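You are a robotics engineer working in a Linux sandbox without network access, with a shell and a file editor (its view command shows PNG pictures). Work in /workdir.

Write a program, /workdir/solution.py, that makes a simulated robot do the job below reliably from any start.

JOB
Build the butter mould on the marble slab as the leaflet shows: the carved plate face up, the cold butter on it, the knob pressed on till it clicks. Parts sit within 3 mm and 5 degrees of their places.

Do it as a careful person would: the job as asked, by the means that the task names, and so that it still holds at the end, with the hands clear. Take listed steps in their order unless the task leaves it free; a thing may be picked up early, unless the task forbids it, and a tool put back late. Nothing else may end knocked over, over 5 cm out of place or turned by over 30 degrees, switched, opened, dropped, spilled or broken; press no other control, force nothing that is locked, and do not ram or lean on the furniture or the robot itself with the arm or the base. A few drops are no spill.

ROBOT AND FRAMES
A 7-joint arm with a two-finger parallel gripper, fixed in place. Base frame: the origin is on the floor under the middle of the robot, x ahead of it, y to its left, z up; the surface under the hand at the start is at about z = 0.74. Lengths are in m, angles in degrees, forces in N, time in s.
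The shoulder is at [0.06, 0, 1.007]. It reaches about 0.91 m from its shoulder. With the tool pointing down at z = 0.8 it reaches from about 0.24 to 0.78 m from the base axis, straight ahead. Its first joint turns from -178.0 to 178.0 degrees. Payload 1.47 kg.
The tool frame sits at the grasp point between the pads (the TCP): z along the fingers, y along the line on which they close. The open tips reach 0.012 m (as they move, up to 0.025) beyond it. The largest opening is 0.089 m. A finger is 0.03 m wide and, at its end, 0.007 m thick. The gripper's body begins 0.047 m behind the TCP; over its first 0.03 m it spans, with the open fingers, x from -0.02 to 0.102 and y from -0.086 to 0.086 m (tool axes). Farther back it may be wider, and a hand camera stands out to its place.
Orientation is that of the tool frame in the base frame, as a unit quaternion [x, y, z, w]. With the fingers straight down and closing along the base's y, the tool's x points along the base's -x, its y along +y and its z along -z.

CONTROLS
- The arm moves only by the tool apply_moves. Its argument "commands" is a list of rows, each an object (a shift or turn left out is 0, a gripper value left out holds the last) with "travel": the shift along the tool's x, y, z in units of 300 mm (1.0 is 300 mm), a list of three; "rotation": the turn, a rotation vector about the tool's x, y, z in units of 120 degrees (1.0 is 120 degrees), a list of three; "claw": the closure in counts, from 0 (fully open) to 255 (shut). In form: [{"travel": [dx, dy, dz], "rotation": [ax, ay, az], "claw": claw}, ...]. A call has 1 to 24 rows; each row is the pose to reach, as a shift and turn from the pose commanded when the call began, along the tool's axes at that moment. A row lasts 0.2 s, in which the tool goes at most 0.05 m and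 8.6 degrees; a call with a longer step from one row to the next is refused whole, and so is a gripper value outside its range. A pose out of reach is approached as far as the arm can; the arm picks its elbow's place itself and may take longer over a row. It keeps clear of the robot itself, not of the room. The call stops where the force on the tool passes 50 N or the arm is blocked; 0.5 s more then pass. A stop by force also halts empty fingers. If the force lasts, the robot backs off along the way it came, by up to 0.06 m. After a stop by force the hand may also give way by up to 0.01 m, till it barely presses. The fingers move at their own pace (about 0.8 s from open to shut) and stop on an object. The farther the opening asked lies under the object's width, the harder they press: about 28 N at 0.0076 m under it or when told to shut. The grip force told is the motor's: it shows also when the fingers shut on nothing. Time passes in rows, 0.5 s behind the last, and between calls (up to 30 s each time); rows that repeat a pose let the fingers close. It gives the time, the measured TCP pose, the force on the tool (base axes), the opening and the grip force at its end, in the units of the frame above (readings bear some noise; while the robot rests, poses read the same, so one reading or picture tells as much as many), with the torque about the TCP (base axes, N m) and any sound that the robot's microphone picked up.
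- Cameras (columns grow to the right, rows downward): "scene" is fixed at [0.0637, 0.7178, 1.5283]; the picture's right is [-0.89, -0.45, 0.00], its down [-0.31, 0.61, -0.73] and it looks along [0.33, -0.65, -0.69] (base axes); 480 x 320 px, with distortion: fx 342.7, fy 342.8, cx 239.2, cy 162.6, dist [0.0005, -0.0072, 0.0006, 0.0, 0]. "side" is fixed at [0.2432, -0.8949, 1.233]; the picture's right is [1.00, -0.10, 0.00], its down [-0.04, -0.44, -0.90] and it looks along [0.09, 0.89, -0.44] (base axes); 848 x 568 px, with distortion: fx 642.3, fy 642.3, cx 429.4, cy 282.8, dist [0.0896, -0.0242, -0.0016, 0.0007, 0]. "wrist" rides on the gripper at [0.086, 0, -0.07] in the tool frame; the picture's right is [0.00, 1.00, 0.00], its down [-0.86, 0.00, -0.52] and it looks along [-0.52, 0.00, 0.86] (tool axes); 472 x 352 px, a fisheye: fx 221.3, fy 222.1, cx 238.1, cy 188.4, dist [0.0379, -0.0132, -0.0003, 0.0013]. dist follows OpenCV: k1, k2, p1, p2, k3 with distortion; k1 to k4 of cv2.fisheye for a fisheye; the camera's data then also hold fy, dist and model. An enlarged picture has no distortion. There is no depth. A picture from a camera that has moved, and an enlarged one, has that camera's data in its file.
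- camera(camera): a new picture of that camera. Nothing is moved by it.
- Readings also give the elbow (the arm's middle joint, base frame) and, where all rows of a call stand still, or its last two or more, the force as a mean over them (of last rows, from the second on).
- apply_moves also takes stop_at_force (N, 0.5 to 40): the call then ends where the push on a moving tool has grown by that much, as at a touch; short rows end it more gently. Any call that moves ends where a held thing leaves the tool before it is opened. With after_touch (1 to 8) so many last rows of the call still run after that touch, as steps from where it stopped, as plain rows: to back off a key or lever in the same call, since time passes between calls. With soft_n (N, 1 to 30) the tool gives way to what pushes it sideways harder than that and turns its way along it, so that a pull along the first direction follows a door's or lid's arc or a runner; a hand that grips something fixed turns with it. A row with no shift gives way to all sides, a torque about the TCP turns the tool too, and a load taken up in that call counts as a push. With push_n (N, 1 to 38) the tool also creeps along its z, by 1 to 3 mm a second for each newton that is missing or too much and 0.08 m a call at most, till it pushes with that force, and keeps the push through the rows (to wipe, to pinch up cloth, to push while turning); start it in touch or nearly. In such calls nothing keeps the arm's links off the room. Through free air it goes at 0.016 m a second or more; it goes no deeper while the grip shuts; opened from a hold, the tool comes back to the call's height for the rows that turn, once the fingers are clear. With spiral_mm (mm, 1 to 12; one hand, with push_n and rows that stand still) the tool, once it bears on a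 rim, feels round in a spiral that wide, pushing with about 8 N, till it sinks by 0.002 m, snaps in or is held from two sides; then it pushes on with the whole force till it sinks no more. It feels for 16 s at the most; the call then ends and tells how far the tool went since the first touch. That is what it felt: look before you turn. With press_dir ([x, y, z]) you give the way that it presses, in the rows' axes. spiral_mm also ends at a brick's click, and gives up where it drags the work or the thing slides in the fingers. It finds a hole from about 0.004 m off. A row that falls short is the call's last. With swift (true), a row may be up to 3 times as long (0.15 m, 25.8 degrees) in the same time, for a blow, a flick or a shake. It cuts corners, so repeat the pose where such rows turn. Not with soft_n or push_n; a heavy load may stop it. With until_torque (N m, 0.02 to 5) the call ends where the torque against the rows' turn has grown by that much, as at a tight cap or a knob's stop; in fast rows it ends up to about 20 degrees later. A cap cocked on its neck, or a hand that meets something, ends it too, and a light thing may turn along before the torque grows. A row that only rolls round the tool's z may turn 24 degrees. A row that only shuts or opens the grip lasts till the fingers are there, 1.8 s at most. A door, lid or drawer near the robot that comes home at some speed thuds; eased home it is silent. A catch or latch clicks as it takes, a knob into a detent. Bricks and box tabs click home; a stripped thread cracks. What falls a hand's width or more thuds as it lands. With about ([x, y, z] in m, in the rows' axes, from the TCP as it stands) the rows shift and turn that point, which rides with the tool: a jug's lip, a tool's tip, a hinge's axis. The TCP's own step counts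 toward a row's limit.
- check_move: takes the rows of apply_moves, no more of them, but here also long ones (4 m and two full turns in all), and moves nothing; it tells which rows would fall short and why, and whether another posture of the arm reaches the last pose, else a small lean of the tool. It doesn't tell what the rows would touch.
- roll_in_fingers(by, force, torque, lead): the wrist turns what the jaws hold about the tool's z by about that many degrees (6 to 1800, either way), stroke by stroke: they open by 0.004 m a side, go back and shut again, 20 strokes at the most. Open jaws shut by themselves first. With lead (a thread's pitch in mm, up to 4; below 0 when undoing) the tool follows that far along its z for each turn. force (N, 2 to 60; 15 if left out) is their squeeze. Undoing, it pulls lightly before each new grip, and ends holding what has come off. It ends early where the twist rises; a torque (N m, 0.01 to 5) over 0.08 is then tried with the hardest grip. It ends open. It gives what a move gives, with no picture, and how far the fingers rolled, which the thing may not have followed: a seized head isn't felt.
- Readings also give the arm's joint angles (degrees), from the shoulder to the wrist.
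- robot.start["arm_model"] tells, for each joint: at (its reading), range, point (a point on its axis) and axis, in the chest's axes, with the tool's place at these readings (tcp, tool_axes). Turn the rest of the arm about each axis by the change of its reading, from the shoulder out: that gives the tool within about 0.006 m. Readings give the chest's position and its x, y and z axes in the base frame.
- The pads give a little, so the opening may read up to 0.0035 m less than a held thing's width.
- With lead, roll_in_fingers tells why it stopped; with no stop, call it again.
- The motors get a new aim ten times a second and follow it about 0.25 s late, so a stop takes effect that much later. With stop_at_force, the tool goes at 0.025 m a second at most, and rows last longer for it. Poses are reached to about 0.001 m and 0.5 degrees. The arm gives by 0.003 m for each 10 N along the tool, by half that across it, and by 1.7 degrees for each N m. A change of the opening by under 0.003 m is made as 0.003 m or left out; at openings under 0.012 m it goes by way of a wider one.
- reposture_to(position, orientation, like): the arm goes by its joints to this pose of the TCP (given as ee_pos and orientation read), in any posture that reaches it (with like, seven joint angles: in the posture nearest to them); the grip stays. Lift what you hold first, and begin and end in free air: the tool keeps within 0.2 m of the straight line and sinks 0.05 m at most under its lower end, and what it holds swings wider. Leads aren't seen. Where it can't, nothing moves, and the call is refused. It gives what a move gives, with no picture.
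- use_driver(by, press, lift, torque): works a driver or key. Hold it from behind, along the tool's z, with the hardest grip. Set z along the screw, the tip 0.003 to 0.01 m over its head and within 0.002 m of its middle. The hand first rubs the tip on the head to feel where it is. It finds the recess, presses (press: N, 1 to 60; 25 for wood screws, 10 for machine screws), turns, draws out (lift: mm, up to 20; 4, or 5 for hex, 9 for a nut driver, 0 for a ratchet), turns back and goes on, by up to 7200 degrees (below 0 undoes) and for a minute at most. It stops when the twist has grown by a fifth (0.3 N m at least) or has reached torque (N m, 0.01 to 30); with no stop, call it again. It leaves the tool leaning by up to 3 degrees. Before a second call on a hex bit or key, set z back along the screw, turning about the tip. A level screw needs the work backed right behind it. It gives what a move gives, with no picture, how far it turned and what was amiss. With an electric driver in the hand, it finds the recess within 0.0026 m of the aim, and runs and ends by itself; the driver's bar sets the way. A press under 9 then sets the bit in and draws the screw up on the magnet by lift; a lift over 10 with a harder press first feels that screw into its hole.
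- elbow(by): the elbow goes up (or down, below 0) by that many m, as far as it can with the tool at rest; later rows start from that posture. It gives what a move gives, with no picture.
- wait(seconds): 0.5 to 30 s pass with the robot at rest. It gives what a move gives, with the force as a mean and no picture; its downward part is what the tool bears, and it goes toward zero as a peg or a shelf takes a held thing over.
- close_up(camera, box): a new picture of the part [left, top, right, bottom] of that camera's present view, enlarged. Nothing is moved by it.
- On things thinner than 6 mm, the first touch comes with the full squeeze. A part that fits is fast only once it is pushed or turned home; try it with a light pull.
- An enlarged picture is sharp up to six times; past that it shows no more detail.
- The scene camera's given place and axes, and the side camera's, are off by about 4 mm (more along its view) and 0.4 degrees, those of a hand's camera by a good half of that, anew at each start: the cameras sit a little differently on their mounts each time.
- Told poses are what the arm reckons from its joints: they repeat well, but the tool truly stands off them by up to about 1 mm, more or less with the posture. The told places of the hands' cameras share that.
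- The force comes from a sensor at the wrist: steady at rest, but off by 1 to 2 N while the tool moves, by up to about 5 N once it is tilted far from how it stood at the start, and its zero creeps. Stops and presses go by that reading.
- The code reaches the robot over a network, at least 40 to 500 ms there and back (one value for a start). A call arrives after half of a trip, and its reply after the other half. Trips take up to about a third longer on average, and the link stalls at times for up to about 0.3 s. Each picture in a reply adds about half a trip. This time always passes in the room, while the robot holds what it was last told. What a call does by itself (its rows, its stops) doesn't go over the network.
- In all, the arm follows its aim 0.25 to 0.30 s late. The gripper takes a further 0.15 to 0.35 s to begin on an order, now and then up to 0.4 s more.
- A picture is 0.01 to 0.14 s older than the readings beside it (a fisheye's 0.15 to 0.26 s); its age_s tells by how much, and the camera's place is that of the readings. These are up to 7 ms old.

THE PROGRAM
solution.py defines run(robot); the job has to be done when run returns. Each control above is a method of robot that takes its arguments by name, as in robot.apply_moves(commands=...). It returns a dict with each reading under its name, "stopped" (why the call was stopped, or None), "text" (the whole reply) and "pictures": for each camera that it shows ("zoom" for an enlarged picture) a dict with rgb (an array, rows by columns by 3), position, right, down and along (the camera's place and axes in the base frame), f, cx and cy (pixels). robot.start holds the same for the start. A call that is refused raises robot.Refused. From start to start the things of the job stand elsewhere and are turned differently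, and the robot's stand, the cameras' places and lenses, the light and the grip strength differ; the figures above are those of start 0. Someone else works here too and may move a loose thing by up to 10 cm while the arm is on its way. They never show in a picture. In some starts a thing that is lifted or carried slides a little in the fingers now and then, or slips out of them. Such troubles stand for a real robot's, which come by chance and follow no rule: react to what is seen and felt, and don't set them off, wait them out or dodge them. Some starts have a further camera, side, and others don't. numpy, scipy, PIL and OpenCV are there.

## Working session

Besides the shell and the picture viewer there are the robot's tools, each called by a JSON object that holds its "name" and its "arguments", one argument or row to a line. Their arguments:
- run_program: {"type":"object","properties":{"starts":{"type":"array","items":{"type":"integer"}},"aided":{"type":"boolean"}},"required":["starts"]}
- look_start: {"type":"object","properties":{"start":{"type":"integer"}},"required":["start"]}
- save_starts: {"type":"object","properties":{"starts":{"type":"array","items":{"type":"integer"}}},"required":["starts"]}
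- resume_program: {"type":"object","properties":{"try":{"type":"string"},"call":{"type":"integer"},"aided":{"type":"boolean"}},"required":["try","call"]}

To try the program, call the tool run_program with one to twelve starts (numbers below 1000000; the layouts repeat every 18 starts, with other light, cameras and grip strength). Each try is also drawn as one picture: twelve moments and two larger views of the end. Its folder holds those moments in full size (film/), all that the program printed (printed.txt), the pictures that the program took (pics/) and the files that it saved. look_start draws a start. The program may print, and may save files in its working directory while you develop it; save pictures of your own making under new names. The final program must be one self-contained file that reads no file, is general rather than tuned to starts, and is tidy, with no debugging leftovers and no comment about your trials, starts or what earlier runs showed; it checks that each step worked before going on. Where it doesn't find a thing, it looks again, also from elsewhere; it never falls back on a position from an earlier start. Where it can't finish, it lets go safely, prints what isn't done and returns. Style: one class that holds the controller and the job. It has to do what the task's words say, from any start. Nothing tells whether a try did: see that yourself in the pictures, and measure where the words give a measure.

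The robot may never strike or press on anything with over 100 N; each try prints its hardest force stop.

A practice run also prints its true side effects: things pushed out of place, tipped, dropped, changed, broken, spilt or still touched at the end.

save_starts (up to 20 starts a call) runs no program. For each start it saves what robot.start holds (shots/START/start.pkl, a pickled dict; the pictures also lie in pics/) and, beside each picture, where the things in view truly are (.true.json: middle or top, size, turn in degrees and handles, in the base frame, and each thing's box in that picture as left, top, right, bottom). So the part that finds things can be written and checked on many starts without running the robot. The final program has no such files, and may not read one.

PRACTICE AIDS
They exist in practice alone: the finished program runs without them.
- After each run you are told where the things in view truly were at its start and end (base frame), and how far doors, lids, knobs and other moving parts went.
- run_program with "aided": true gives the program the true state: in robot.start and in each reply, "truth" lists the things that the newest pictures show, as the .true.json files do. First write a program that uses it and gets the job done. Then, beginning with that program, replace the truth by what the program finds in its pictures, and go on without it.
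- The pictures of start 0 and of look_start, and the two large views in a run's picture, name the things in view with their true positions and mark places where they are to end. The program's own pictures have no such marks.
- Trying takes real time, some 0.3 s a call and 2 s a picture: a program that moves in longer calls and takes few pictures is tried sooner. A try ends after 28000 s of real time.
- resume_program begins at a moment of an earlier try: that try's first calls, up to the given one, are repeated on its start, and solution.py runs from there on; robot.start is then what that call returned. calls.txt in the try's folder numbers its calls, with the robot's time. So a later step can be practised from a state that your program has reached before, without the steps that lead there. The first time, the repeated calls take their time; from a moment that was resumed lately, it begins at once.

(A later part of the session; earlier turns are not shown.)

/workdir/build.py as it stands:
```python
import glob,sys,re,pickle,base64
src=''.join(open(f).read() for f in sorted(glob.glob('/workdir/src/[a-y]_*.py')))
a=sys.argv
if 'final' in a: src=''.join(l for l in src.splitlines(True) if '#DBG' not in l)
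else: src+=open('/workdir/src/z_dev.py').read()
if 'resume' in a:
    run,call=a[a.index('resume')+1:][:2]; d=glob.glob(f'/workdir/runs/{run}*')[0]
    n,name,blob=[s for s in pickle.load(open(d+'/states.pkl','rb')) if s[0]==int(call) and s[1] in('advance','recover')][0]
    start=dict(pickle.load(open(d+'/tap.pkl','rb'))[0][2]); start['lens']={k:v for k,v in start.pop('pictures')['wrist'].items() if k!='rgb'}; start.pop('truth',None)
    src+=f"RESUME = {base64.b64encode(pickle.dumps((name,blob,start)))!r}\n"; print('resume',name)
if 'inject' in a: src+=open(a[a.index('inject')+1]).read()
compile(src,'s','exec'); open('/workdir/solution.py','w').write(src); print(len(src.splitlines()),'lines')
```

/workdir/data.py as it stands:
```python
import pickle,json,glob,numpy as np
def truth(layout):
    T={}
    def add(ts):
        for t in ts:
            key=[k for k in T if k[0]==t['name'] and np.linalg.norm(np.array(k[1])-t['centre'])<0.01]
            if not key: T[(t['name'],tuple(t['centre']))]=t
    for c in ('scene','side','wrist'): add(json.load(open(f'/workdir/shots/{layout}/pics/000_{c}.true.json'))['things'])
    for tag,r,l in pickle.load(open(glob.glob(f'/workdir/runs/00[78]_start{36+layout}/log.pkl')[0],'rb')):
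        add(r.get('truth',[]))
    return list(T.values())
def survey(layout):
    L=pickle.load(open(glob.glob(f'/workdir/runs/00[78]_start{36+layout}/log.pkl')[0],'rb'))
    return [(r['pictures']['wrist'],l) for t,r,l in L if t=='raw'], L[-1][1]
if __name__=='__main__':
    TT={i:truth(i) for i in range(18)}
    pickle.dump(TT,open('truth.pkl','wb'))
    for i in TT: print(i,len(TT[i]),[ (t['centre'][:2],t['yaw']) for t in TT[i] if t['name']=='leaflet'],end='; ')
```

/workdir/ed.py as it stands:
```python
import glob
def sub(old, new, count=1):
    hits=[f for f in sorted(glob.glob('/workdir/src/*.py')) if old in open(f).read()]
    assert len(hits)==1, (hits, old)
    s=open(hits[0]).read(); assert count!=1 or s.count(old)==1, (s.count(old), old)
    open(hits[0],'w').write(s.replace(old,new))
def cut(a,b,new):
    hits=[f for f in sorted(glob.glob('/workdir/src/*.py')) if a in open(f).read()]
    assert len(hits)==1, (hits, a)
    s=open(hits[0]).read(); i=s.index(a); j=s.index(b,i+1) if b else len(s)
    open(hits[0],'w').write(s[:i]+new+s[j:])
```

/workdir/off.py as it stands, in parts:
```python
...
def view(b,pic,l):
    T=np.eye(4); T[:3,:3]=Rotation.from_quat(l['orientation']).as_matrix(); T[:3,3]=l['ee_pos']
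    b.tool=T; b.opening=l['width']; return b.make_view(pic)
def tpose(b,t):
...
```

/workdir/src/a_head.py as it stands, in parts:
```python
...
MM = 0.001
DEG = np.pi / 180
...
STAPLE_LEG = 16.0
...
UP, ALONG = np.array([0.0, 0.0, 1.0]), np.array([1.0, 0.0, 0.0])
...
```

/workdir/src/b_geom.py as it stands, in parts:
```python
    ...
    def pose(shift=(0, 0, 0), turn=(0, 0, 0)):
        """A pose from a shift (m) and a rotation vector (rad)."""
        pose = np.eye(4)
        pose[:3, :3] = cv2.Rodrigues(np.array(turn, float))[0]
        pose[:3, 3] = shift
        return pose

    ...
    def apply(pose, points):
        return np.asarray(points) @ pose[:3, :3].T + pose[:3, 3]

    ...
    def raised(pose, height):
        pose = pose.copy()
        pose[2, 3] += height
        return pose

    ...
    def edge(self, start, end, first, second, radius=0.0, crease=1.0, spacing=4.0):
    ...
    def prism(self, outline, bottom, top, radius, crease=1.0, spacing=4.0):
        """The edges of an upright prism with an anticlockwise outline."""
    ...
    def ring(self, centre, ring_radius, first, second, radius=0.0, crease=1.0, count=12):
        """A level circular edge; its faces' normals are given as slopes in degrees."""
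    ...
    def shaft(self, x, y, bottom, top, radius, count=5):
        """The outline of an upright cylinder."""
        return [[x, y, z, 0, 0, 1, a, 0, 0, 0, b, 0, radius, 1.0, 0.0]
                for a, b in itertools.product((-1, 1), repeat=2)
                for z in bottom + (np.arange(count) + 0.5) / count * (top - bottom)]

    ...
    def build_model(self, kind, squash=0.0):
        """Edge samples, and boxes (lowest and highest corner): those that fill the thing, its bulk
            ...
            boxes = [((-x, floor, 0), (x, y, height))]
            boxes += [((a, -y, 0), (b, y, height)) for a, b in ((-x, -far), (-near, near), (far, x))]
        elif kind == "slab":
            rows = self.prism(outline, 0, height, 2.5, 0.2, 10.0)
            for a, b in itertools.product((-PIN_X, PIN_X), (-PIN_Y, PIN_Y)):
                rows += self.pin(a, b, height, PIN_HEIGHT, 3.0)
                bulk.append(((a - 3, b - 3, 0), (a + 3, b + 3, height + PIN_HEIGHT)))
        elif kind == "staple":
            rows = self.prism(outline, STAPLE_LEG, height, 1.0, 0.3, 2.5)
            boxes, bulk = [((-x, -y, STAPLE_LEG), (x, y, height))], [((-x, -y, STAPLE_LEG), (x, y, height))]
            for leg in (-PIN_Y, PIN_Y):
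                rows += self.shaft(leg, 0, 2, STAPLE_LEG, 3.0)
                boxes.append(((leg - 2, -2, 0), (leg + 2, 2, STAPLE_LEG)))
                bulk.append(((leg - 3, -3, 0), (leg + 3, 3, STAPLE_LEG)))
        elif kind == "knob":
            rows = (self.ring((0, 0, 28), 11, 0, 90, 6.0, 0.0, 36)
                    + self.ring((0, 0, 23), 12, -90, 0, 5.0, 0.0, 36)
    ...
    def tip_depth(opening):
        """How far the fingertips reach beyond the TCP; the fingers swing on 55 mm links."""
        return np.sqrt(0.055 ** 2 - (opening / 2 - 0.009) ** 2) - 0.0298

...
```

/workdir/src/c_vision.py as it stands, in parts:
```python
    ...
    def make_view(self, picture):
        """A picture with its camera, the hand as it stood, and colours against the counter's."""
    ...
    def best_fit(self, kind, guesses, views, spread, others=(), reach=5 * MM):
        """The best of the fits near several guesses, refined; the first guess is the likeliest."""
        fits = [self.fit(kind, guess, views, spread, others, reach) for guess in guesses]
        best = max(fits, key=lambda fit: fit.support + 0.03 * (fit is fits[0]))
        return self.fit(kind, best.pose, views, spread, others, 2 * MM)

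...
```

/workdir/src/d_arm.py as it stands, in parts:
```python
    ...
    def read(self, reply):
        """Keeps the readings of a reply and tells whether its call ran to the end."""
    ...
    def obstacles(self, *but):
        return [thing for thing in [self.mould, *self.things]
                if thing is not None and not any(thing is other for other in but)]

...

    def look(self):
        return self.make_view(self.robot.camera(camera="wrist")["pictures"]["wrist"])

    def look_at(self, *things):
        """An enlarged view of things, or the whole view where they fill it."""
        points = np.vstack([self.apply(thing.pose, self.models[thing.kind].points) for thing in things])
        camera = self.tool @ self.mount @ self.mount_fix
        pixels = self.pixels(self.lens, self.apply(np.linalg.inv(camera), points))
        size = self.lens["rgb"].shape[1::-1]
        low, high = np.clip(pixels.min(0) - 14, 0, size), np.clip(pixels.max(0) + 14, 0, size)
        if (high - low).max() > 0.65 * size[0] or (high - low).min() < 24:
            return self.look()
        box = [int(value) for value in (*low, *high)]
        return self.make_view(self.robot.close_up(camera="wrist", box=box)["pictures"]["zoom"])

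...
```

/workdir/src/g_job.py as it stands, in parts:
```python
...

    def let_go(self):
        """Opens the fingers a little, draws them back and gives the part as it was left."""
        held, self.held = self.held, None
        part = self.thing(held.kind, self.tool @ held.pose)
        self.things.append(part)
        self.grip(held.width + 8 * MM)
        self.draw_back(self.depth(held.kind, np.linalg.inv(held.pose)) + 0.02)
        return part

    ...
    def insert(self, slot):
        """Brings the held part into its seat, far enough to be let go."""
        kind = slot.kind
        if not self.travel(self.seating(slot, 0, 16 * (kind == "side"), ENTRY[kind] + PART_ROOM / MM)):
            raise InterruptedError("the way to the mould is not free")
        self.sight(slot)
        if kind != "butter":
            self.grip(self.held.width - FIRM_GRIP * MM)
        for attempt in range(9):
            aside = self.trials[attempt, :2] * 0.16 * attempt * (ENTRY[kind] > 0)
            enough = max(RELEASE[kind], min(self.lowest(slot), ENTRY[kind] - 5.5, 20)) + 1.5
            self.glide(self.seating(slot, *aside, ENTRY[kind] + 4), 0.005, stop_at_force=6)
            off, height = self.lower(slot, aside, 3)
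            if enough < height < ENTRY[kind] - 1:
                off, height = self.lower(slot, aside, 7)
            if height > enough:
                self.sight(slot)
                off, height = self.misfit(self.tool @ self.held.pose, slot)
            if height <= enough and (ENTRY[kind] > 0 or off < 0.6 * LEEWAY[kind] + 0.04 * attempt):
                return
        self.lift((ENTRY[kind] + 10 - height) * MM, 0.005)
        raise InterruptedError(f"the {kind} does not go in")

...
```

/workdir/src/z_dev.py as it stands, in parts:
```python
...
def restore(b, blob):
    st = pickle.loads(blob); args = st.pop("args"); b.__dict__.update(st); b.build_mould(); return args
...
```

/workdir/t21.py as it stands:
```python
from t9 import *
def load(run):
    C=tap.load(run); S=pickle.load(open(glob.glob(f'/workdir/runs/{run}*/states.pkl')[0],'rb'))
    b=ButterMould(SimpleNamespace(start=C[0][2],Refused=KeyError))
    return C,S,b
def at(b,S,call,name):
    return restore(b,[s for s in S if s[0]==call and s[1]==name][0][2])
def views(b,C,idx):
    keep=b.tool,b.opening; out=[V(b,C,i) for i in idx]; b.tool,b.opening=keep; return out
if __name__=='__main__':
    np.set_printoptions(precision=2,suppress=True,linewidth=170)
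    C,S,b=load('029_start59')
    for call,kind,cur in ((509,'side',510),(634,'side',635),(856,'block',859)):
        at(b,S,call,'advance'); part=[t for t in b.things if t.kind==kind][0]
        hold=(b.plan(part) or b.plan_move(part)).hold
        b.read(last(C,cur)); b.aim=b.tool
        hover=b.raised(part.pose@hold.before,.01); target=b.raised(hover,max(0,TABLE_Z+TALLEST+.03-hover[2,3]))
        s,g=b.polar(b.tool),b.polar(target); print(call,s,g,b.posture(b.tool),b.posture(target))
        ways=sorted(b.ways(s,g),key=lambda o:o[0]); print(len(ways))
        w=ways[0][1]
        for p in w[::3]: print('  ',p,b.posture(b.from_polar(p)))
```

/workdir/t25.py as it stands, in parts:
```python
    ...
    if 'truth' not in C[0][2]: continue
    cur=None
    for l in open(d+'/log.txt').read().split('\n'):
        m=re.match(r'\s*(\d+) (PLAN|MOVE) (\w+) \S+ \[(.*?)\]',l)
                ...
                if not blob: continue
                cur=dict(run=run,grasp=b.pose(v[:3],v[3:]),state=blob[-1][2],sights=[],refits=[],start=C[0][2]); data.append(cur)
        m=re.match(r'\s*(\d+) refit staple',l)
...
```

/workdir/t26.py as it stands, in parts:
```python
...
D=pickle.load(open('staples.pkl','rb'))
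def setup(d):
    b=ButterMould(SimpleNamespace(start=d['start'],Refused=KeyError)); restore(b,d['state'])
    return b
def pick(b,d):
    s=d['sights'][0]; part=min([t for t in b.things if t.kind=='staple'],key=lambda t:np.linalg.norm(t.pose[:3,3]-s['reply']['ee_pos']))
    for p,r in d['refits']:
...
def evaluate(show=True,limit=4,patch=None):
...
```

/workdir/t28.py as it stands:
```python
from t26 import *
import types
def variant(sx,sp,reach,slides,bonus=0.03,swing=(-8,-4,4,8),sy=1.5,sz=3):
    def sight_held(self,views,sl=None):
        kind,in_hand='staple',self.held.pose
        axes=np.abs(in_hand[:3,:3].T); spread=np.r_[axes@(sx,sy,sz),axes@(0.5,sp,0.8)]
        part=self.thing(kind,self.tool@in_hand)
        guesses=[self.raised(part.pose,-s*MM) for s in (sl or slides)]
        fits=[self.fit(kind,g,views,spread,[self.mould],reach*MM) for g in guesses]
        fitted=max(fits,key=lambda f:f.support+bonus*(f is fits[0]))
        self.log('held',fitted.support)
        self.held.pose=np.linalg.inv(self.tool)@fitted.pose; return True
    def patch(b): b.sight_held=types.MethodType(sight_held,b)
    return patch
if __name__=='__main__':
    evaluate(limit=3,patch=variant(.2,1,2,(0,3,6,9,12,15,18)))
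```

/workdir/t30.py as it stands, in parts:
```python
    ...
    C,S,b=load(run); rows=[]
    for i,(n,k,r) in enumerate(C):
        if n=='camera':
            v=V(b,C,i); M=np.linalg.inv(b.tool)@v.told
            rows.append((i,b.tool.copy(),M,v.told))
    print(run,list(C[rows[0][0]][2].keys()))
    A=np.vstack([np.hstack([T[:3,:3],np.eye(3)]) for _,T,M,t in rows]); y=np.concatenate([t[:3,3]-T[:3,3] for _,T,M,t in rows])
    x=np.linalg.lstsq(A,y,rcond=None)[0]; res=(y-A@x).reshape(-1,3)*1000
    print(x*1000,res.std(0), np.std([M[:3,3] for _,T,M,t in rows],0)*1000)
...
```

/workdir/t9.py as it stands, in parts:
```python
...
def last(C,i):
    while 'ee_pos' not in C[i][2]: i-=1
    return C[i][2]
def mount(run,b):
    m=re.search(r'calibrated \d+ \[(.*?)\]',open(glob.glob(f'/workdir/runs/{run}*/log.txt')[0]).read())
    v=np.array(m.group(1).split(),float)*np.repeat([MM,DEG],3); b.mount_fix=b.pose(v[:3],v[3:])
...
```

```bash
cd /workdir && cat > e7.py <<'E'
from ed import *
sub('''    def look(self):
        return self.make_view(self.robot.camera(camera="wrist")["pictures"]["wrist"])
''','''    def hand_view(self, picture):
        """A view of the hand camera, whose place is reckoned from the tool's so that the two agree."""
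        return self.make_view({**picture, "position": self.apply(self.tool, self.mount[:3, 3])})

    def look(self):
        return self.hand_view(self.robot.camera(camera="wrist")["pictures"]["wrist"])
''')
sub('''return self.make_view(self.robot.close_up(''','''return self.hand_view(self.robot.close_up(''')
E
python3 e7.py
python3 - <<'E'
s=open('/workdir/t25.py').read()
s=s.replace("    cur=None\n    for l","""    rows=[]
    for i,(n,k,r) in enumerate(C):
        if n=='camera': p=r['pictures']['wrist']; l=last(C,i); rows.append((Rotation.from_quat(l['orientation']).as_matrix(),np.subtract(p['position'],l['ee_pos'])))
    bias=np.linalg.lstsq(np.vstack([np.hstack([R,np.eye(3)]) for R,_ in rows]),np.concatenate([y for _,y in rows]),rcond=None)[0]
    print(run,(bias*1000).round(2))
    cur=None
    for l""").replace("sights=[],","bias=bias,sights=[],")
open('/workdir/t25.py','w').write(s)
s=open('/workdir/off.py').read()
s=s.replace("return b.make_view(pic)","return b.hand_view(pic) if getattr(b,'tied',0) else b.make_view(pic)")
open('/workdir/off.py','w').write(s)
s=open('/workdir/t26.py').read()
s=s.replace("restore(b,d['state'])\n","restore(b,d['state'])\n    b.tied=1; b.mount[:3,3]=d['bias'][:3]\n    for t in b.obstacles(): t.pose[:3,3]-=d['bias'][3:]\n")
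open('/workdir/t26.py','w').write(s)
E
OMP_NUM_THREADS=1 python3 t25.py;  OMP_NUM_THREADS=1 python3 t28.py
```

```text
029_start54 [ 8.564e+01  2.000e-02 -7.024e+01 -9.700e-01 -3.300e-01  2.700e-01]
029_start55 [ 8.566e+01 -1.000e-02 -7.050e+01  7.600e-01  5.100e-01 -4.000e-02]
029_start57 [ 85.63  -0.   -70.13  -0.71   0.79   0.35]
029_start58 [ 85.65  -0.   -70.36  -1.1   -0.16   0.11]
029_start59 [ 85.65   0.   -70.09  -0.89  -0.6    0.38]
029_start60 [ 8.569e+01 -6.000e-02 -7.042e+01 -8.400e-01 -3.500e-01  1.000e-02]
030_start59 [ 8.565e+01 -1.000e-02 -7.025e+01 -9.100e-01 -6.500e-01  2.300e-01]
030_start61 [ 85.64   0.   -69.91   0.75  -0.6    0.53]
030_start62 [ 8.565e+01  3.000e-02 -7.043e+01 -2.800e-01  8.000e-01  3.000e-02]
030_start63 [ 8.566e+01  2.000e-02 -7.030e+01  6.800e-01  9.500e-01  1.700e-01]
030_start64 [ 8.564e+01  4.000e-02 -7.025e+01 -2.000e-02  1.120e+00  2.400e-01]
030_start65 [ 8.564e+01 -4.000e-02 -7.024e+01 -5.000e-02  8.600e-01  2.100e-01]
030_start66 [ 8.564e+01 -5.000e-02 -7.027e+01 -5.400e-01  9.300e-01  1.700e-01]
030_start67 [ 8.569e+01  2.000e-02 -7.023e+01  1.040e+00  5.600e-01  2.500e-01]
030_start68 [ 8.567e+01  3.000e-02 -7.019e+01  5.100e-01 -8.100e-01  2.600e-01]
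030_start69 [ 8.564e+01 -5.000e-02 -7.034e+01 -8.500e-01 -7.000e-02  1.200e-01]
030_start70 [ 85.62  -0.   -70.74   1.1   -0.31  -0.26]
030_start71 [ 8.562e+01 -0.000e+00 -7.006e+01  2.000e-02 -9.500e-01  4.000e-01]
40 139
 0 29_54 | 295 0.85 x-1.9(-1.1) z+1.0(+1.5) p+0.5 t1(0) | 300 0.89 x-1.9(-1.2) z+1.2(+1.2) p+0.5 t1(1) 
 1 29_54 | 321 0.83 x+1.3(+0.9) z+0.9(+1.4) p-0.6 t1(1) | 326 0.83 x+1.3(+0.7) z+0.6(+0.6) p-0.4 t1(1) 
 3 29_57 | 334 0.77 x-3.7(-1.9) z+1.9(+1.5) p+0.6 t0(0) | 339 0.85 x-3.7(-1.9) z+2.3(+2.2) p+0.6 t1(1) | 345 0.81 x-3.7(-2.5) z+2.2(+2.2) p+0.5 t1(1) 
 5 29_58 | 259 0.85 x+1.3(+0.6) z+1.1(+1.7) p-0.6 t5(5) | 263 0.89 x+1.3(+1.0) z+1.0(+0.8) p-0.5 t1(1) 
 7 29_58 | 430 0.83 x+0.4(-0.3) z-1.0(-0.3) p+0.1 t0(0) | 434 0.86 x+0.4(-0.1) z-2.6(-2.8) p+0.2 t1(1) 
 8 29_59 | 815 0.86 x-0.4(+0.4) z+0.4(+1.5) p+0.5 t5(6) | 821 0.84 x-0.3(-0.1) z+0.7(+1.2) p+0.4 t0(1) 
 9 29_59 | 841 0.84 x+1.5(+1.3) z-0.3(+0.7) p-0.5 t1(0) | 846 0.89 x+1.5(+0.9) z-0.2(+0.4) p-0.4 t2(1) | 852 0.85 x+1.5(+0.9) z+0.0(+0.2) p-0.3 t3(3) 
10 29_60 | 186 0.82 x+1.8(+1.7) z+0.3(+1.2) p-0.7 t2(2) | 190 0.88 x+1.8(+1.9) z+0.7(+1.0) p-0.6 t2(2) 
11 29_60 | 211 0.85 x+0.5(+1.2) z+0.8(+1.7) p+0.5 t2(2) | 216 0.80 x+0.5(+0.7) z-2.1(-2.5) p+0.6 t0(1) | 221 0.87 x+0.5(+0.5) z-2.3(-2.9) p+0.4 t2(1) 
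12 30_59 | 193 0.86 x+0.1(+0.8) z-0.5(+0.5) p+0.2 t5(6) | 199 0.87 x+0.2(+1.4) z-0.1(+0.0) p+0.2 t0(1) 
13 30_59 | 218 0.81 x+1.3(+1.4) z-0.8(+0.1) p+0.2 t0(1) | 223 0.88 x+1.3(+1.3) z-0.6(-0.6) p+0.1 t2(2) | 228 0.89 x+1.3(+0.4) z-0.5(-0.9) p+0.0 t5(5) 
14 30_59 | 305 0.83 x+0.3(-0.7) z-0.8(+0.2) p+0.7 t0(1) | 309 0.86 x+0.3(-1.1) z+0.0(-0.1) p+0.5 t1(1) | 314 0.88 x+0.3(-0.5) z+0.2(-0.7) p+0.3 t5(5) 
15 30_61 | 242 0.78 x+0.8(+1.9) z-2.3(-1.0) p-2.0 t2(2) | 247 0.78 x+0.8(+2.6) z-1.6(-1.7) p-2.0 t2(2) 
16 30_61 | 272 0.76 x-1.7(-1.0) z+1.9(+2.2) p+1.6 t6(6) | 277 0.84 x-1.7(-1.2) z+2.3(+1.9) p+1.3 t1(1) 
17 30_62 | 294 0.84 x-0.1(-0.0) z-1.4(-0.3) p-1.5 t0(1) | 299 0.89 x-0.1(+0.8) z-1.5(-0.7) p-1.7 t1(1) 
18 30_62 | 318 0.85 x-0.3(-0.3) z-0.6(-0.8) p-1.1 t0(0) | 323 0.86 x-0.3(+0.5) z+0.0(-0.6) p-1.2 t0(0) 
19 30_63 | 218 0.86 x-1.3(-2.4) z-0.3(+0.0) p+0.6 t2(1) | 223 0.90 x-1.3(-3.2) z-0.3(-0.4) p+0.5 t0(1) 
20 30_63 | 243 0.86 x-1.5(-1.6) z-0.4(+0.4) p+0.3 t2(2) | 249 0.82 x-1.5(-1.0) z-0.5(-0.3) p+0.3 t1(1) 
21 30_64 | 193 0.85 x-0.8(-0.2) z-1.5(-1.1) p-3.7 t2(1) | 198 0.91 x-0.7(-0.1) z-2.2(-1.6) p-3.8 t2(2) 
22 30_64 | 219 0.86 x-1.2(-0.9) z-1.3(-0.6) p-2.9 t3(2) | 224 0.87 x-1.0(-0.3) z-1.4(-0.9) p-3.0 t2(2) 
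23 30_65 | 197 0.85 x-0.8(-0.6) z-0.6(-0.8) p-0.2 t0(0) | 202 0.80 x-0.8(+0.2) z-0.7(-0.4) p-0.2 t1(1) | 207 0.78 x-0.8(+0.1) z-0.3(-0.2) p-0.3 t5(5) 
24 30_65 | 232 0.80 x+1.2(+0.4) z-0.9(-0.2) p+3.3 t0(1) | 237 0.84 x+1.2(+0.4) z-0.5(-0.4) p+3.1 t0(1) 
25 30_66 | 194 0.87 x+0.0(-0.8) z-0.6(+0.2) p-0.4 t1(0) | 199 0.82 x+0.0(-0.3) z-0.8(+0.1) p-0.5 t0(0) 
26 30_66 | 218 0.85 x-0.1(-0.2) z-0.3(+0.3) p-0.3 t2(2) | 223 0.88 x-0.1(+0.5) z-0.3(+0.3) p-0.3 t0(0) 
27 30_67 | 220 0.83 x-0.4(-0.2) z-1.2(-0.3) p-0.0 t1(2) | 225 0.86 x-0.4(-1.0) z-1.0(-0.6) p+0.0 t1(1) 
28 30_67 | 244 0.81 x-0.5(-1.5) z-0.9(-0.4) p+0.8 t2(1) | 249 0.86 x-0.5(-1.2) z-1.1(-0.3) p+0.8 t1(1) | 255 0.85 x-0.5(-1.8) z-0.1(+0.2) p+1.1 t2(1) 
29 30_67 | 335 0.83 x-0.3(+0.2) z-0.8(+0.3) p-0.9 t0(1) | 340 0.85 x-0.3(+0.5) z-0.7(-0.3) p-1.0 t0(1) 
30 30_68 | 330 0.86 x+0.7(+0.2) z-0.2(+0.6) p-0.5 t3(3) | 335 0.87 x+0.7(+1.4) z+0.2(+0.0) p-0.4 t0(0) 
31 30_68 | 397 0.78 x-0.4(+1.8) z-1.3(-0.6) p-2.1 t0(2) | 402 0.78 x-0.3(+0.9) z-0.8(-0.6) p-2.1 t1(2) 
32 30_69 | 297 0.83 x+0.2(+0.4) z-0.7(+0.3) p-0.3 t2(2) | 303 0.83 x+0.2(+0.2) z-0.5(+0.5) p-0.4 t0(0) 
33 30_69 | 365 0.82 x-0.5(-0.4) z-0.5(+0.2) p+0.6 t1(1) 
34 30_69 | 444 0.85 x-0.7(-0.5) z-0.1(+0.7) p+0.7 t1(0) | 448 0.87 x-0.8(-0.7) z-1.9(-1.8) p+1.0 t1(1) 
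35 30_70 | 256 0.83 x-0.2(-0.4) z-0.3(+0.3) p+0.7 t6(7) | 261 0.90 x-0.2(-0.8) z-0.0(-0.1) p+0.7 t1(1) | 266 0.89 x-0.2(-0.0) z+0.2(+0.1) p+0.7 t1(1) 
36 30_70 | 290 0.85 x-0.6(-0.6) z+0.6(+0.8) p-0.0 t0(0) | 294 0.90 x-0.6(-0.6) z+0.1(+0.7) p-0.1 t1(1) 
37 30_71 | 235 0.79 x+0.2(+1.6) z-0.9(-0.3) p-2.0 t2(1) | 240 0.84 x+0.3(+1.3) z-0.9(-1.2) p-1.9 t1(1) 
38 30_71 | 259 0.81 x+0.1(+0.3) z-0.4(-0.2) p-1.3 t3(3) | 264 0.85 x+0.2(+1.5) z-0.9(-0.3) p-1.2 t1(1) | 269 0.84 x+0.2(+1.3) z-0.7(-0.8) p-1.3 t1(1) 
39 30_71 | 342 0.83 x+0.2(-1.0) z-1.1(-0.3) p+0.9 t0(1) | 346 0.86 x+0.1(-0.8) z-0.7(-0.9) p+0.8 t0(1) 
rms [0.87, 0.64, 0.44, 0.48] bad [0 0 0 0] 45
```

```bash
cd /workdir && cat > t31.py <<'E'
from t28 import *
import sys
def model(b,radius,crease,dense,tip):
    x,y=44,7; outline=np.array([(-x,-y),(x,-y),(x,y),(-x,y)])
    rows=b.prism(outline,16,25,radius,crease,2.5)
    if dense:
        for s in(-1,1): rows+=b.edge((s*x,-y,16),(s*x,y,16),(s,0,0),(0,0,-1),radius,crease,2.5)
    for leg in(-35,35):
        rows+=b.shaft(leg,0,2,16,3.)
        if tip: rows+=b.ring((leg,0,2),3,-37,0,crease=0.,count=12)
    rows=np.array(rows,float); m=b.models['staple']
    m.points,m.tangents,m.first,m.second,m.radii,m.outline,m.crease=rows[:,:3]*MM,rows[:,3:6],rows[:,6:9],rows[:,9:12],rows[:,12]*MM,rows[:,13],rows[:,14]
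V_=[((1,.3,0,0),(.2,1)),((1.5,.3,0,0),(.2,1)),((1.5,.3,1,1),(.2,1)),((1.5,0.,1,1),(.2,1)),((1.5,.3,0,1),(.2,1)),((1,.3,0,0),(1,.5)),((1.5,.3,0,0),(1,.5)),((1.5,.3,1,1),(1,.5)),((1.5,0.,1,1),(1,.5)),((1.5,.1,1,1),(2,.5))]
for m,(sx,sp) in V_[int(sys.argv[1])::2]:
    p=variant(sx,sp,2,(0,3,6,9))
    print(m,sx,sp,end=' '); evaluate(False,3,lambda b:(p(b),model(b,*m)))
E
(OMP_NUM_THREADS=1 python3 t31.py 0 > o1.txt &  OMP_NUM_THREADS=1 python3 t31.py 1 > o2.txt; wait); cat o1.txt o2.txt
```

```text
(1, 0.3, 0, 0) 0.2 1 rms [0.87, 0.64, 0.44, 0.48] bad [0 0 0 0] 45
(1.5, 0.3, 1, 1) 0.2 1 rms [0.73, 0.63, 0.58, 0.47] bad [0 0 0 0] 45
(1.5, 0.3, 0, 1) 0.2 1 rms [0.75, 0.64, 0.41, 0.49] bad [0 0 0 0] 45
(1.5, 0.3, 0, 0) 1 0.5 rms [0.7, 0.61, 0.42, 0.5] bad [0 0 0 0] 45
(1.5, 0.0, 1, 1) 1 0.5 rms [1.06, 0.6, 1.29, 0.49] bad [4 0 1 0] 45
(1.5, 0.3, 0, 0) 0.2 1 rms [0.73, 0.64, 0.37, 0.48] bad [0 0 0 0] 45
(1.5, 0.0, 1, 1) 0.2 1 rms [0.94, 0.66, 1.47, 0.47] bad [3 1 2 0] 45
(1, 0.3, 0, 0) 1 0.5 rms [0.78, 0.63, 0.44, 0.51] bad [0 0 0 0] 45
(1.5, 0.3, 1, 1) 1 0.5 rms [0.84, 0.62, 0.6, 0.5] bad [1 0 0 0] 45
(1.5, 0.1, 1, 1) 2 0.5 rms [0.95, 0.61, 0.7, 0.49] bad [1 0 0 0] 45
```

```bash
cd /workdir && cat > e8.py <<'E'
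from ed import *
sub('''self.prism(outline, STAPLE_LEG, height, 1.0, 0.3, 2.5)''','''self.prism(outline, STAPLE_LEG, height, 1.5, 0.3, 2.5)''')
cut('''    def sight_held(self''','''    def let_go(self''','''    def sight_held(self, views, slides=range(0, 22, 3)):
        """Corrects the pose of the held part, which may have slid down (mm); False if it is not seen."""
        kind, in_hand = self.held.kind, self.held.pose
        axes, reach = np.abs(in_hand[:3, :3].T), 5 * MM
        spread = np.r_[axes @ (5, 2, 5), axes @ (0.5, 5, 0.8)]
        if kind == "butter":
            kind = "squeezed butter"
            self.models[kind] = self.build_model("butter", axes[:, 1] * ((self.held.width - self.opening) / MM + 0.7))
        elif kind == "knob":
            spread[3:] = 3, 3, 0.1
        elif kind == "staple":  # seen end on, a tilt and a shift along its length look much the same
            spread, reach = np.r_[axes @ (0.4, 1.5, 3), axes @ (0.5, 1, 0.8)], 2 * MM

        def fit(*swings):
            pads = self.pose((self.tip_depth(self.opening) - 7 * MM) * UP)
            poses = [self.tool @ pads @ self.pose(turn=(0, swing * DEG, 0)) @ np.linalg.inv(pads) @ in_hand for swing in swings]
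            guesses = [self.raised(pose, -slide * MM) for pose in poses for slide in slides]
            return self.best_fit(kind, guesses, views, spread, [self.mould], reach)

        fitted = fit(0)
        for swing in (3, 6, 10, 16, 24):
            if fitted.support < 0.8 - swing / 200 and len(slides) > 1:
                swung = fit(swing, -swing)
                fitted = swung if swung.support > fitted.support + 0.04 + swing / 200 else fitted
        self.log("held", fitted.support, self.mmdeg(np.linalg.inv(self.tool @ in_hand) @ fitted.pose))  #DBG
        if fitted.support > 0.5:
            self.held.pose = np.linalg.inv(self.tool) @ fitted.pose
        return fitted.support > 0.5

''')
E
python3 e8.py; cat > t32.py <<'E'
from t26 import *
import t26,time
t=time.time(); evaluate(False,3); print(time.time()-t)
for h in range(len(D)):
    if len(D[h]['sights'])<4: D[h]['sights']=D[h]['sights'][:0]
t26.D=[d if d['sights'] else D[2] for d in D]
import io,contextlib
f=io.StringIO()
with contextlib.redirect_stdout(f):
    t26.D=[d for i,d in enumerate(D) if d['sights'] and i not in(2,6)]; t26.D[2:2]=[t26.D[0]]; t26.D[4:4]=[t26.D[0]];  t26.D[6:6]=[t26.D[0]]; evaluate(True,12)
print(f.getvalue().replace('|','\n    '))
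E
OMP_NUM_THREADS=1 python3 t32.py
```

```text
rms [0.69, 0.63, 0.4, 0.51] bad [0 0 0 0] 45
15.64471983909607
 0 29_57 
     334 0.82 x-3.2(-1.9) z+1.8(+1.5) p+0.6 t0(0) 
     339 0.82 x-3.2(-1.9) z+2.3(+2.2) p+0.7 t1(1) 
     345 0.87 x-3.2(-2.5) z+2.2(+2.2) p+0.7 t2(1) 
     350 0.88 x-3.1(-1.7) z+2.5(+2.8) p+0.6 t2(1) 
 1 30_59 
     218 0.83 x+1.4(+1.4) z-0.7(+0.1) p+0.4 t0(1) 
     223 0.88 x+1.5(+1.3) z-0.4(-0.6) p+0.2 t2(2) 
     228 0.87 x+1.4(+0.4) z-0.5(-0.9) p+0.5 t5(5) 
     232 0.89 x+1.4(+0.8) z-0.4(-0.5) p+0.6 t6(6) 
     236 0.9 x+1.4(+0.6) z-0.1(+0.0) p+0.9 t8(8) 
     241 0.82 x+1.4(+1.1) z+0.9(+0.2) p+1.1 t4(2) 
     246 0.81 x+1.4(+0.1) z+2.3(+0.4) p+1.1 t6(3) 
     251 0.78 x+1.3(+0.2) z+3.0(+0.6) p+1.3 t7(3) 
     256 0.86 x+0.5(+0.8) z+0.3(+0.9) p+7.4 t3(3) 
     261 0.83 x+0.6(-0.1) z+1.3(+2.0) p+7.8 t4(3) 
     266 0.85 x+0.8(+0.3) z+2.6(+2.2) p+8.1 t5(3) 
 3 30_65 
     197 0.85 x-1.0(-0.6) z-0.3(-0.8) p-0.3 t0(0) 
     202 0.81 x-0.9(+0.2) z-0.5(-0.4) p-0.4 t1(1) 
     207 0.82 x-0.6(+0.1) z-0.5(-0.2) p-0.8 t4(5) 
     212 0.84 x-0.1(-0.1) z-1.4(+0.7) p-3.6 t1(1) 
 5 30_67 
     244 0.81 x-1.0(-1.5) z-1.0(-0.4) p+0.8 t2(1) 
     249 0.89 x-1.0(-1.2) z-1.2(-0.3) p+0.7 t1(1) 
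     255 0.89 x-1.1(-1.8) z+0.0(+0.2) p+0.9 t2(1) 
     259 0.89 x-1.1(-1.1) z-0.1(-0.8) p+0.9 t3(3) 
     264 0.82 x-1.2(-0.9) z+0.7(-0.7) p+1.3 t3(1) 
     269 0.79 x-1.3(-1.4) z+1.5(+0.1) p+1.6 t4(2) 
     274 0.89 x-1.6(-1.8) z+0.6(+0.3) p+4.7 t3(2) 
     279 0.85 x-1.6(-1.5) z+0.9(+0.7) p+5.1 t5(4) 
     284 0.90 x-1.8(-2.0) z+1.3(+1.2) p+8.2 t3(3) 
     289 0.9 x-1.7(-1.6) z+1.4(+1.0) p+8.3 t5(4) 
     294 0.87 x-1.7(-1.7) z+1.9(+1.3) p+8.6 t5(4) 
 7 30_70 
     256 0.84 x-0.6(-0.4) z-0.4(+0.3) p+0.7 t6(7) 
     261 0.90 x-0.5(-0.8) z-0.1(-0.1) p+0.9 t1(1) 
     266 0.91 x-0.5(-0.0) z+0.1(+0.1) p+0.9 t1(1) 
     270 0.90 x-0.5(-0.7) z+0.2(-0.2) p+0.8 t0(1) 
 8 30_71 
     259 0.84 x+0.3(+0.3) z-0.3(-0.2) p-1.3 t3(3) 
     264 0.86 x+0.4(+1.5) z-0.8(-0.3) p-1.2 t1(1) 
     269 0.88 x+0.4(+1.3) z-0.6(-0.8) p-1.2 t1(1) 
     273 0.87 x+0.5(+1.0) z-0.4(-0.7) p-1.3 t3(3) 
     277 0.79 x+0.8(+1.8) z+0.3(+0.4) p-4.3 t12(11) 
     282 0.85 x+0.8(+2.4) z+0.8(+1.9) p-4.3 t18(15) 
     286 0.83 x+0.9(+2.0) z+0.5(+2.4) p-4.4 t22(16) 
     290 0.81 x+11.1(+1.9) z-18.6(+2.3) p-4.4 t25(19) 
     294 0.80 x+11.1(+1.9) z-19.0(+3.0) p-4.5 t24(19) 
     298 0.78 x+11.1(+1.2) z-19.0(+2.9) p-4.5 t24(19) 
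     302 0.81 x+11.1(+1.5) z-18.7(+2.4) p-4.5 t24(18) 
rms [3.11, 0.56, 6.93, 2.36] bad [4 0 4 8] 39
```

```bash
cd /workdir && sed -i 's/axes @ (0.5, 1, 0.8)\], 2 \* MM/axes @ (0.5, 2.5, 0.8)], 2 * MM/' src/g_job.py && OMP_NUM_THREADS=1 python3 t32.py | head -48
```

```text
rms [0.67, 0.63, 0.69, 0.71] bad [0 0 0 0] 45
17.01251792907715
 0 29_57 
     334 0.82 x-3.2(-1.9) z+1.9(+1.5) p+0.7 t0(0) 
     339 0.84 x-3.0(-1.9) z+0.9(+2.2) p-1.3 t1(1) 
     345 0.83 x-3.1(-2.5) z+1.7(+2.2) p-0.2 t1(1) 
     350 0.86 x-3.2(-1.7) z+2.2(+2.8) p+0.2 t1(1) 
 1 30_59 
     218 0.85 x+1.3(+1.4) z-1.0(+0.1) p+1.0 t1(1) 
     223 0.88 x+1.5(+1.3) z-0.4(-0.6) p+0.3 t2(2) 
     228 0.89 x+1.3(+0.4) z-1.0(-0.9) p+1.2 t4(5) 
     232 0.87 x+1.2(+0.8) z-1.5(-0.5) p+2.1 t4(6) 
     236 0.88 x+1.1(+0.6) z-1.2(+0.0) p+2.4 t7(8) 
     241 0.90 x+0.8(+1.1) z-1.2(+0.2) p+4.1 t1(2) 
     246 0.88 x+0.6(+0.1) z-0.8(+0.4) p+5.6 t1(3) 
     251 0.89 x+0.4(+0.2) z-0.6(+0.6) p+6.5 t2(3) 
     256 0.87 x+0.3(+0.8) z+0.0(+0.9) p+7.8 t2(3) 
     261 0.88 x+0.3(-0.1) z+0.5(+2.0) p+8.9 t2(3) 
     266 0.87 x+0.2(+0.3) z+1.1(+2.2) p+10.2 t3(3) 
 3 30_65 
     197 0.86 x-0.9(-0.6) z-0.5(-0.8) p-0.6 t1(0) 
     202 0.86 x-0.8(+0.2) z-1.1(-0.4) p-1.3 t0(1) 
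     207 0.87 x-0.4(+0.1) z-1.2(-0.2) p-1.7 t3(5) 
     212 0.82 x-0.3(-0.1) z-0.8(+0.7) p-2.6 t0(1) 
 5 30_67 
     244 0.83 x-1.1(-1.5) z-1.4(-0.4) p+1.4 t2(1) 
     249 0.89 x-1.0(-1.2) z-1.3(-0.3) p+1.0 t0(1) 
     255 0.89 x-1.1(-1.8) z-0.4(+0.2) p+1.5 t1(1) 
     259 0.89 x-1.1(-1.1) z-0.4(-0.8) p+1.5 t3(3) 
     264 0.90 x-1.2(-0.9) z+0.0(-0.7) p+2.5 t2(1) 
     269 0.9 x-1.4(-1.4) z+0.4(+0.1) p+3.4 t3(2) 
     274 0.89 x-1.6(-1.8) z+0.6(+0.3) p+4.6 t3(2) 
     279 0.89 x-1.6(-1.5) z+0.6(+0.7) p+5.5 t4(4) 
     284 0.89 x-1.9(-2.0) z+1.6(+1.2) p+7.5 t4(3) 
     289 0.89 x-2.0(-1.6) z+1.3(+1.0) p+8.0 t5(4) 
     294 0.88 x-2.1(-1.7) z+1.7(+1.3) p+9.3 t5(4) 
 7 30_70 
     256 0.84 x-0.6(-0.4) z-0.4(+0.3) p+0.7 t6(7) 
     261 0.90 x-0.6(-0.8) z-0.2(-0.1) p+0.9 t1(1) 
     266 0.91 x-0.5(-0.0) z+0.1(+0.1) p+0.9 t1(1) 
     270 0.90 x-0.5(-0.7) z+0.2(-0.2) p+0.8 t0(1) 
 8 30_71 
     259 0.84 x+0.3(+0.3) z-0.2(-0.2) p-1.2 t3(3) 
     264 0.87 x+0.3(+1.5) z-0.4(-0.3) p-0.8 t0(1) 
     269 0.88 x+0.3(+1.3) z-0.4(-0.8) p-0.9 t1(1) 
     273 0.87 x+0.4(+1.0) z-0.5(-0.7) p-1.3 t3(3) 
     277 0.78 x+0.8(+1.8) z+0.2(+0.4) p-4.5 t12(11) 
     282 0.86 x+0.8(+2.4) z+0.8(+1.9) p-4.4 t18(15) 
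```

```bash
cd /workdir && sed -i 's/axes @ (0.5, 2.5, 0.8)\], 2 \* MM/axes @ (0.5, 1.5, 0.8)], 2 * MM/; s/\* 0.16 \* attempt/* 0.22 * attempt/' src/g_job.py && python3 build.py && cat t3.py && (time OMP_NUM_THREADS=1 timeout 550 python3 t3.py > t3b.out 2>&1); tail -20 t3b.out | cut -c1-250
```

```text
1895 lines
from off import *
import data,sys,time
TT=pickle.load(open('truth.pkl','rb'))
for i in map(int,sys.argv[1:]):
    b=mk(); V,_=data.survey(i); views=[view(b,p,l) for p,l in V]
    t0=time.time()
    b.counter=b.find_counter(views); lo,hi=b.counter.min(0),b.counter.max(0); F=b.detect({'slab':1,'leaflet':1},views,lo,hi)
    sl=[f for f in F if f.kind=='slab'][0]
    for _ in range(2): sl.pose=b.fit('slab',b.pose([*sl.pose[:2,3],.74],[0,0,b.yaw(sl.pose)]),views,(10,10,.3,.1,.1,3),fit_mount=True).pose
    F+=b.detect(LOOSE,views,lo,hi,F)
    out=[]; true=[]
    for t in TT[i]:
        k,P=tpose(b,t); c=[f for f in F if f.kind==k]
        cen=lambda f:b.apply(f.pose,[0,0,t['size'][2]/2])
        f=min(c,key=lambda f:np.linalg.norm(cen(f)-t['centre'])) if c else None
        if f is None or np.linalg.norm(cen(f)-t['centre'])>0.02: out.append(f'**{k} MISSED'); continue
        true.append(f)
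        e=(cen(f)-t['centre'])*1000; dy=(np.degrees(b.yaw(f.pose)-b.yaw(P))+(180 if k=='side' else 90))%(360 if k=='side' else 180)-(180 if k=='side' else 90)
        if k=='knob': dy=0
        out.append(f"{k[:4]} {f.rating:.2f}"+(f"[{e.round(0)} {dy:.0f}]" if np.abs(e).max()>5 or abs(dy)>3 else ''))
    false=sorted([f for f in b.all_fits if not any(g.kind==f.kind and np.linalg.norm(g.pose[:2,3]-f.pose[:2,3])<0.03 for g in true)],key=lambda f:-f.rating)[:2]
    print(i,f'{time.time()-t0:.0f}s',' '.join(out),'| false',[(f.kind,round(float(f.rating),2)) for f in false],flush=True)
    cv2.imwrite('v/a.png',np.hstack([draw(b,views[j],F,2) for j in (2,4)]))
    if len(sys.argv)<4:
        for f in b.all_fits:
            if f.kind in('tile','staple'): print('   ',f.kind,b.mmdeg(f.pose).round(0),round(f.support,2),f.samples,round(f.rating,2),any(f is g for g in F))
        print([(t['name'],t['centre'],t['yaw'],t['tilt']) for t in TT[i] if t['name'] in('brass staple','butter tile')])
real	0m0.399s
user	0m0.331s
sys	0m0.060s
```

```bash
cd /workdir && (OMP_NUM_THREADS=1 python3 t3.py 0 1 2 3 4 5 6 7 8 > o1.txt 2>&1 & OMP_NUM_THREADS=1 python3 t3.py 9 10 11 12 13 14 15 16 17 > o2.txt 2>&1; wait); cat o1.txt o2.txt | cut -c1-260
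```

```text
0 27s slab 0.68 side 0.83 end 0.81 stap 0.87 side 0.83 end 0.83 stap 0.82 plat 0.81 butt 0.82 bloc 0.82 knob 0.73 leaf 0.76 rest 0.78 tile 0.85 | false [('butter', 0.4), ('butter', 0.36)]
1 35s slab 0.84 side 0.72 end 0.65 stap 0.81 side 0.80 end 0.81 stap 0.83 plat 0.81 butt 0.71 bloc 0.71 knob 0.75 tile 0.80 rest 0.82 leaf 0.78 | false [('staple', 0.57), ('butter', 0.4)]
2 26s slab 0.66 side 0.77 end 0.80 stap 0.81 side 0.83 end 0.81 stap 0.84 plat 0.82 butt 0.89 bloc 0.80 knob 0.79 leaf 0.71 tile 0.87 rest 0.86 | false [('butter', 0.39), ('end', 0.39)]
3 25s slab 0.72 side 0.85 end 0.87 stap 0.89 side 0.88 end 0.90 stap 0.87 plat 0.87 butt 0.87 bloc 0.84 knob 0.81 tile 0.88 rest 0.87 leaf 0.77 | false [('knob', 0.37), ('plate', 0.35)]
4 26s slab 0.82 side 0.82 end 0.75 stap 0.86 side 0.81 end 0.86 stap 0.83 plat 0.86 butt 0.84 bloc 0.86 knob 0.82 tile 0.88 rest 0.88 leaf 0.83 | false [('tile', 0.51), ('tile', 0.4)]
5 26s slab 0.89 side 0.83 end 0.86 stap 0.85 side 0.85 end 0.88 stap 0.86 plat 0.80 butt 0.90 bloc 0.84 knob 0.80 tile 0.86 rest 0.89 leaf 0.91 | false [('butter', 0.42), ('block', 0.38)]
6 26s slab 0.87 side 0.85 end 0.82 stap 0.85 side 0.82 end 0.87 stap 0.87 plat 0.81 butt 0.84 bloc 0.86 knob 0.83 leaf 0.85 tile 0.67 rest 0.86 | false [('butter', 0.41), ('staple', 0.37)]
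7 25s slab 0.69 side 0.90 end 0.85 stap 0.83 side 0.85 end 0.87 stap 0.89 plat 0.85 butt 0.88 bloc 0.82 knob 0.81 tile 0.89 rest 0.84 leaf 0.67 | false [('tile', 0.5), ('end', 0.47)]
8 25s slab 0.77 side 0.74 end 0.77 stap 0.86 side 0.76 end 0.76 stap 0.86 plat 0.67 butt 0.78 bloc 0.73 knob 0.61 leaf 0.75 rest 0.73 tile 0.85 | false [('block', 0.44), ('end', 0.43)]
9 25s slab 0.81 side 0.84 end 0.86 stap 0.87 side 0.77 end 0.86 stap 0.87 plat 0.82 butt 0.86 bloc 0.82 knob 0.83 leaf 0.60 tile 0.84 rest 0.86 | false [('end', 0.58), ('staple', 0.54)]
10 26s slab 0.81 side 0.77 end 0.76 stap 0.83 side 0.78 end 0.80 stap 0.84 plat 0.82 butt 0.84 bloc 0.73 knob 0.76 tile 0.87 rest 0.83 leaf 0.70 | false [('side', 0.41), ('side', 0.37)]
11 26s slab 0.87 side 0.85 end 0.80 stap 0.83 side 0.86 end 0.88 stap 0.89 plat 0.87 butt 0.90 bloc 0.86 knob 0.84 tile 0.90 rest 0.87 leaf 0.83 | false [('butter', 0.46), ('butter', 0.36)]
12 26s slab 0.76 side 0.71 end 0.67 stap 0.81 side 0.72 end 0.69 stap 0.81 plat 0.82 butt 0.86 bloc 0.78 knob 0.75 leaf 0.73 rest 0.81 tile 0.85 | false [('tile', 0.43), ('butter', 0.37)]
13 26s slab 0.76 side 0.87 end 0.84 stap 0.88 side 0.88 end 0.87 stap 0.90 plat 0.87 butt 0.89 bloc 0.83 knob 0.83 tile 0.88 rest 0.89 leaf 0.74 | false [('block', 0.51), ('end', 0.5)]
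14 27s slab 0.79 side 0.83 end 0.86 stap 0.87 side 0.83 end 0.86 stap 0.87 plat 0.84 butt 0.88 bloc 0.79 knob 0.79 leaf 0.67 rest 0.85 tile 0.80 | false [('side', 0.48), ('butter', 0.42)]
15 26s slab 0.79 side 0.75 end 0.82 stap 0.80 side 0.81 end 0.86 stap 0.82[[2. 5. 2.] 1] plat 0.82 butt 0.81 bloc 0.81 knob 0.79 rest 0.81 tile 0.85 leaf 0.73 | false [('end', 0.42), ('knob', 0.34)]
16 25s slab 0.86 side 0.83 end 0.85 stap 0.85 side 0.86 end 0.86 stap 0.84 plat 0.84 butt 0.84 bloc 0.79 knob 0.77 tile 0.82 rest 0.81 leaf 0.84 | false [('side', 0.43), ('knob', 0.4)]
17 26s slab 0.54 side 0.90 end 0.88 stap 0.88 side 0.80[[-1.  7.  0.] 0] end 0.87 stap 0.86 plat 0.89 butt 0.84 bloc 0.84 knob 0.84 leaf 0.58 rest 0.87 tile 0.61 | false [('end', 0.45), ('butter', 0.39)]
```

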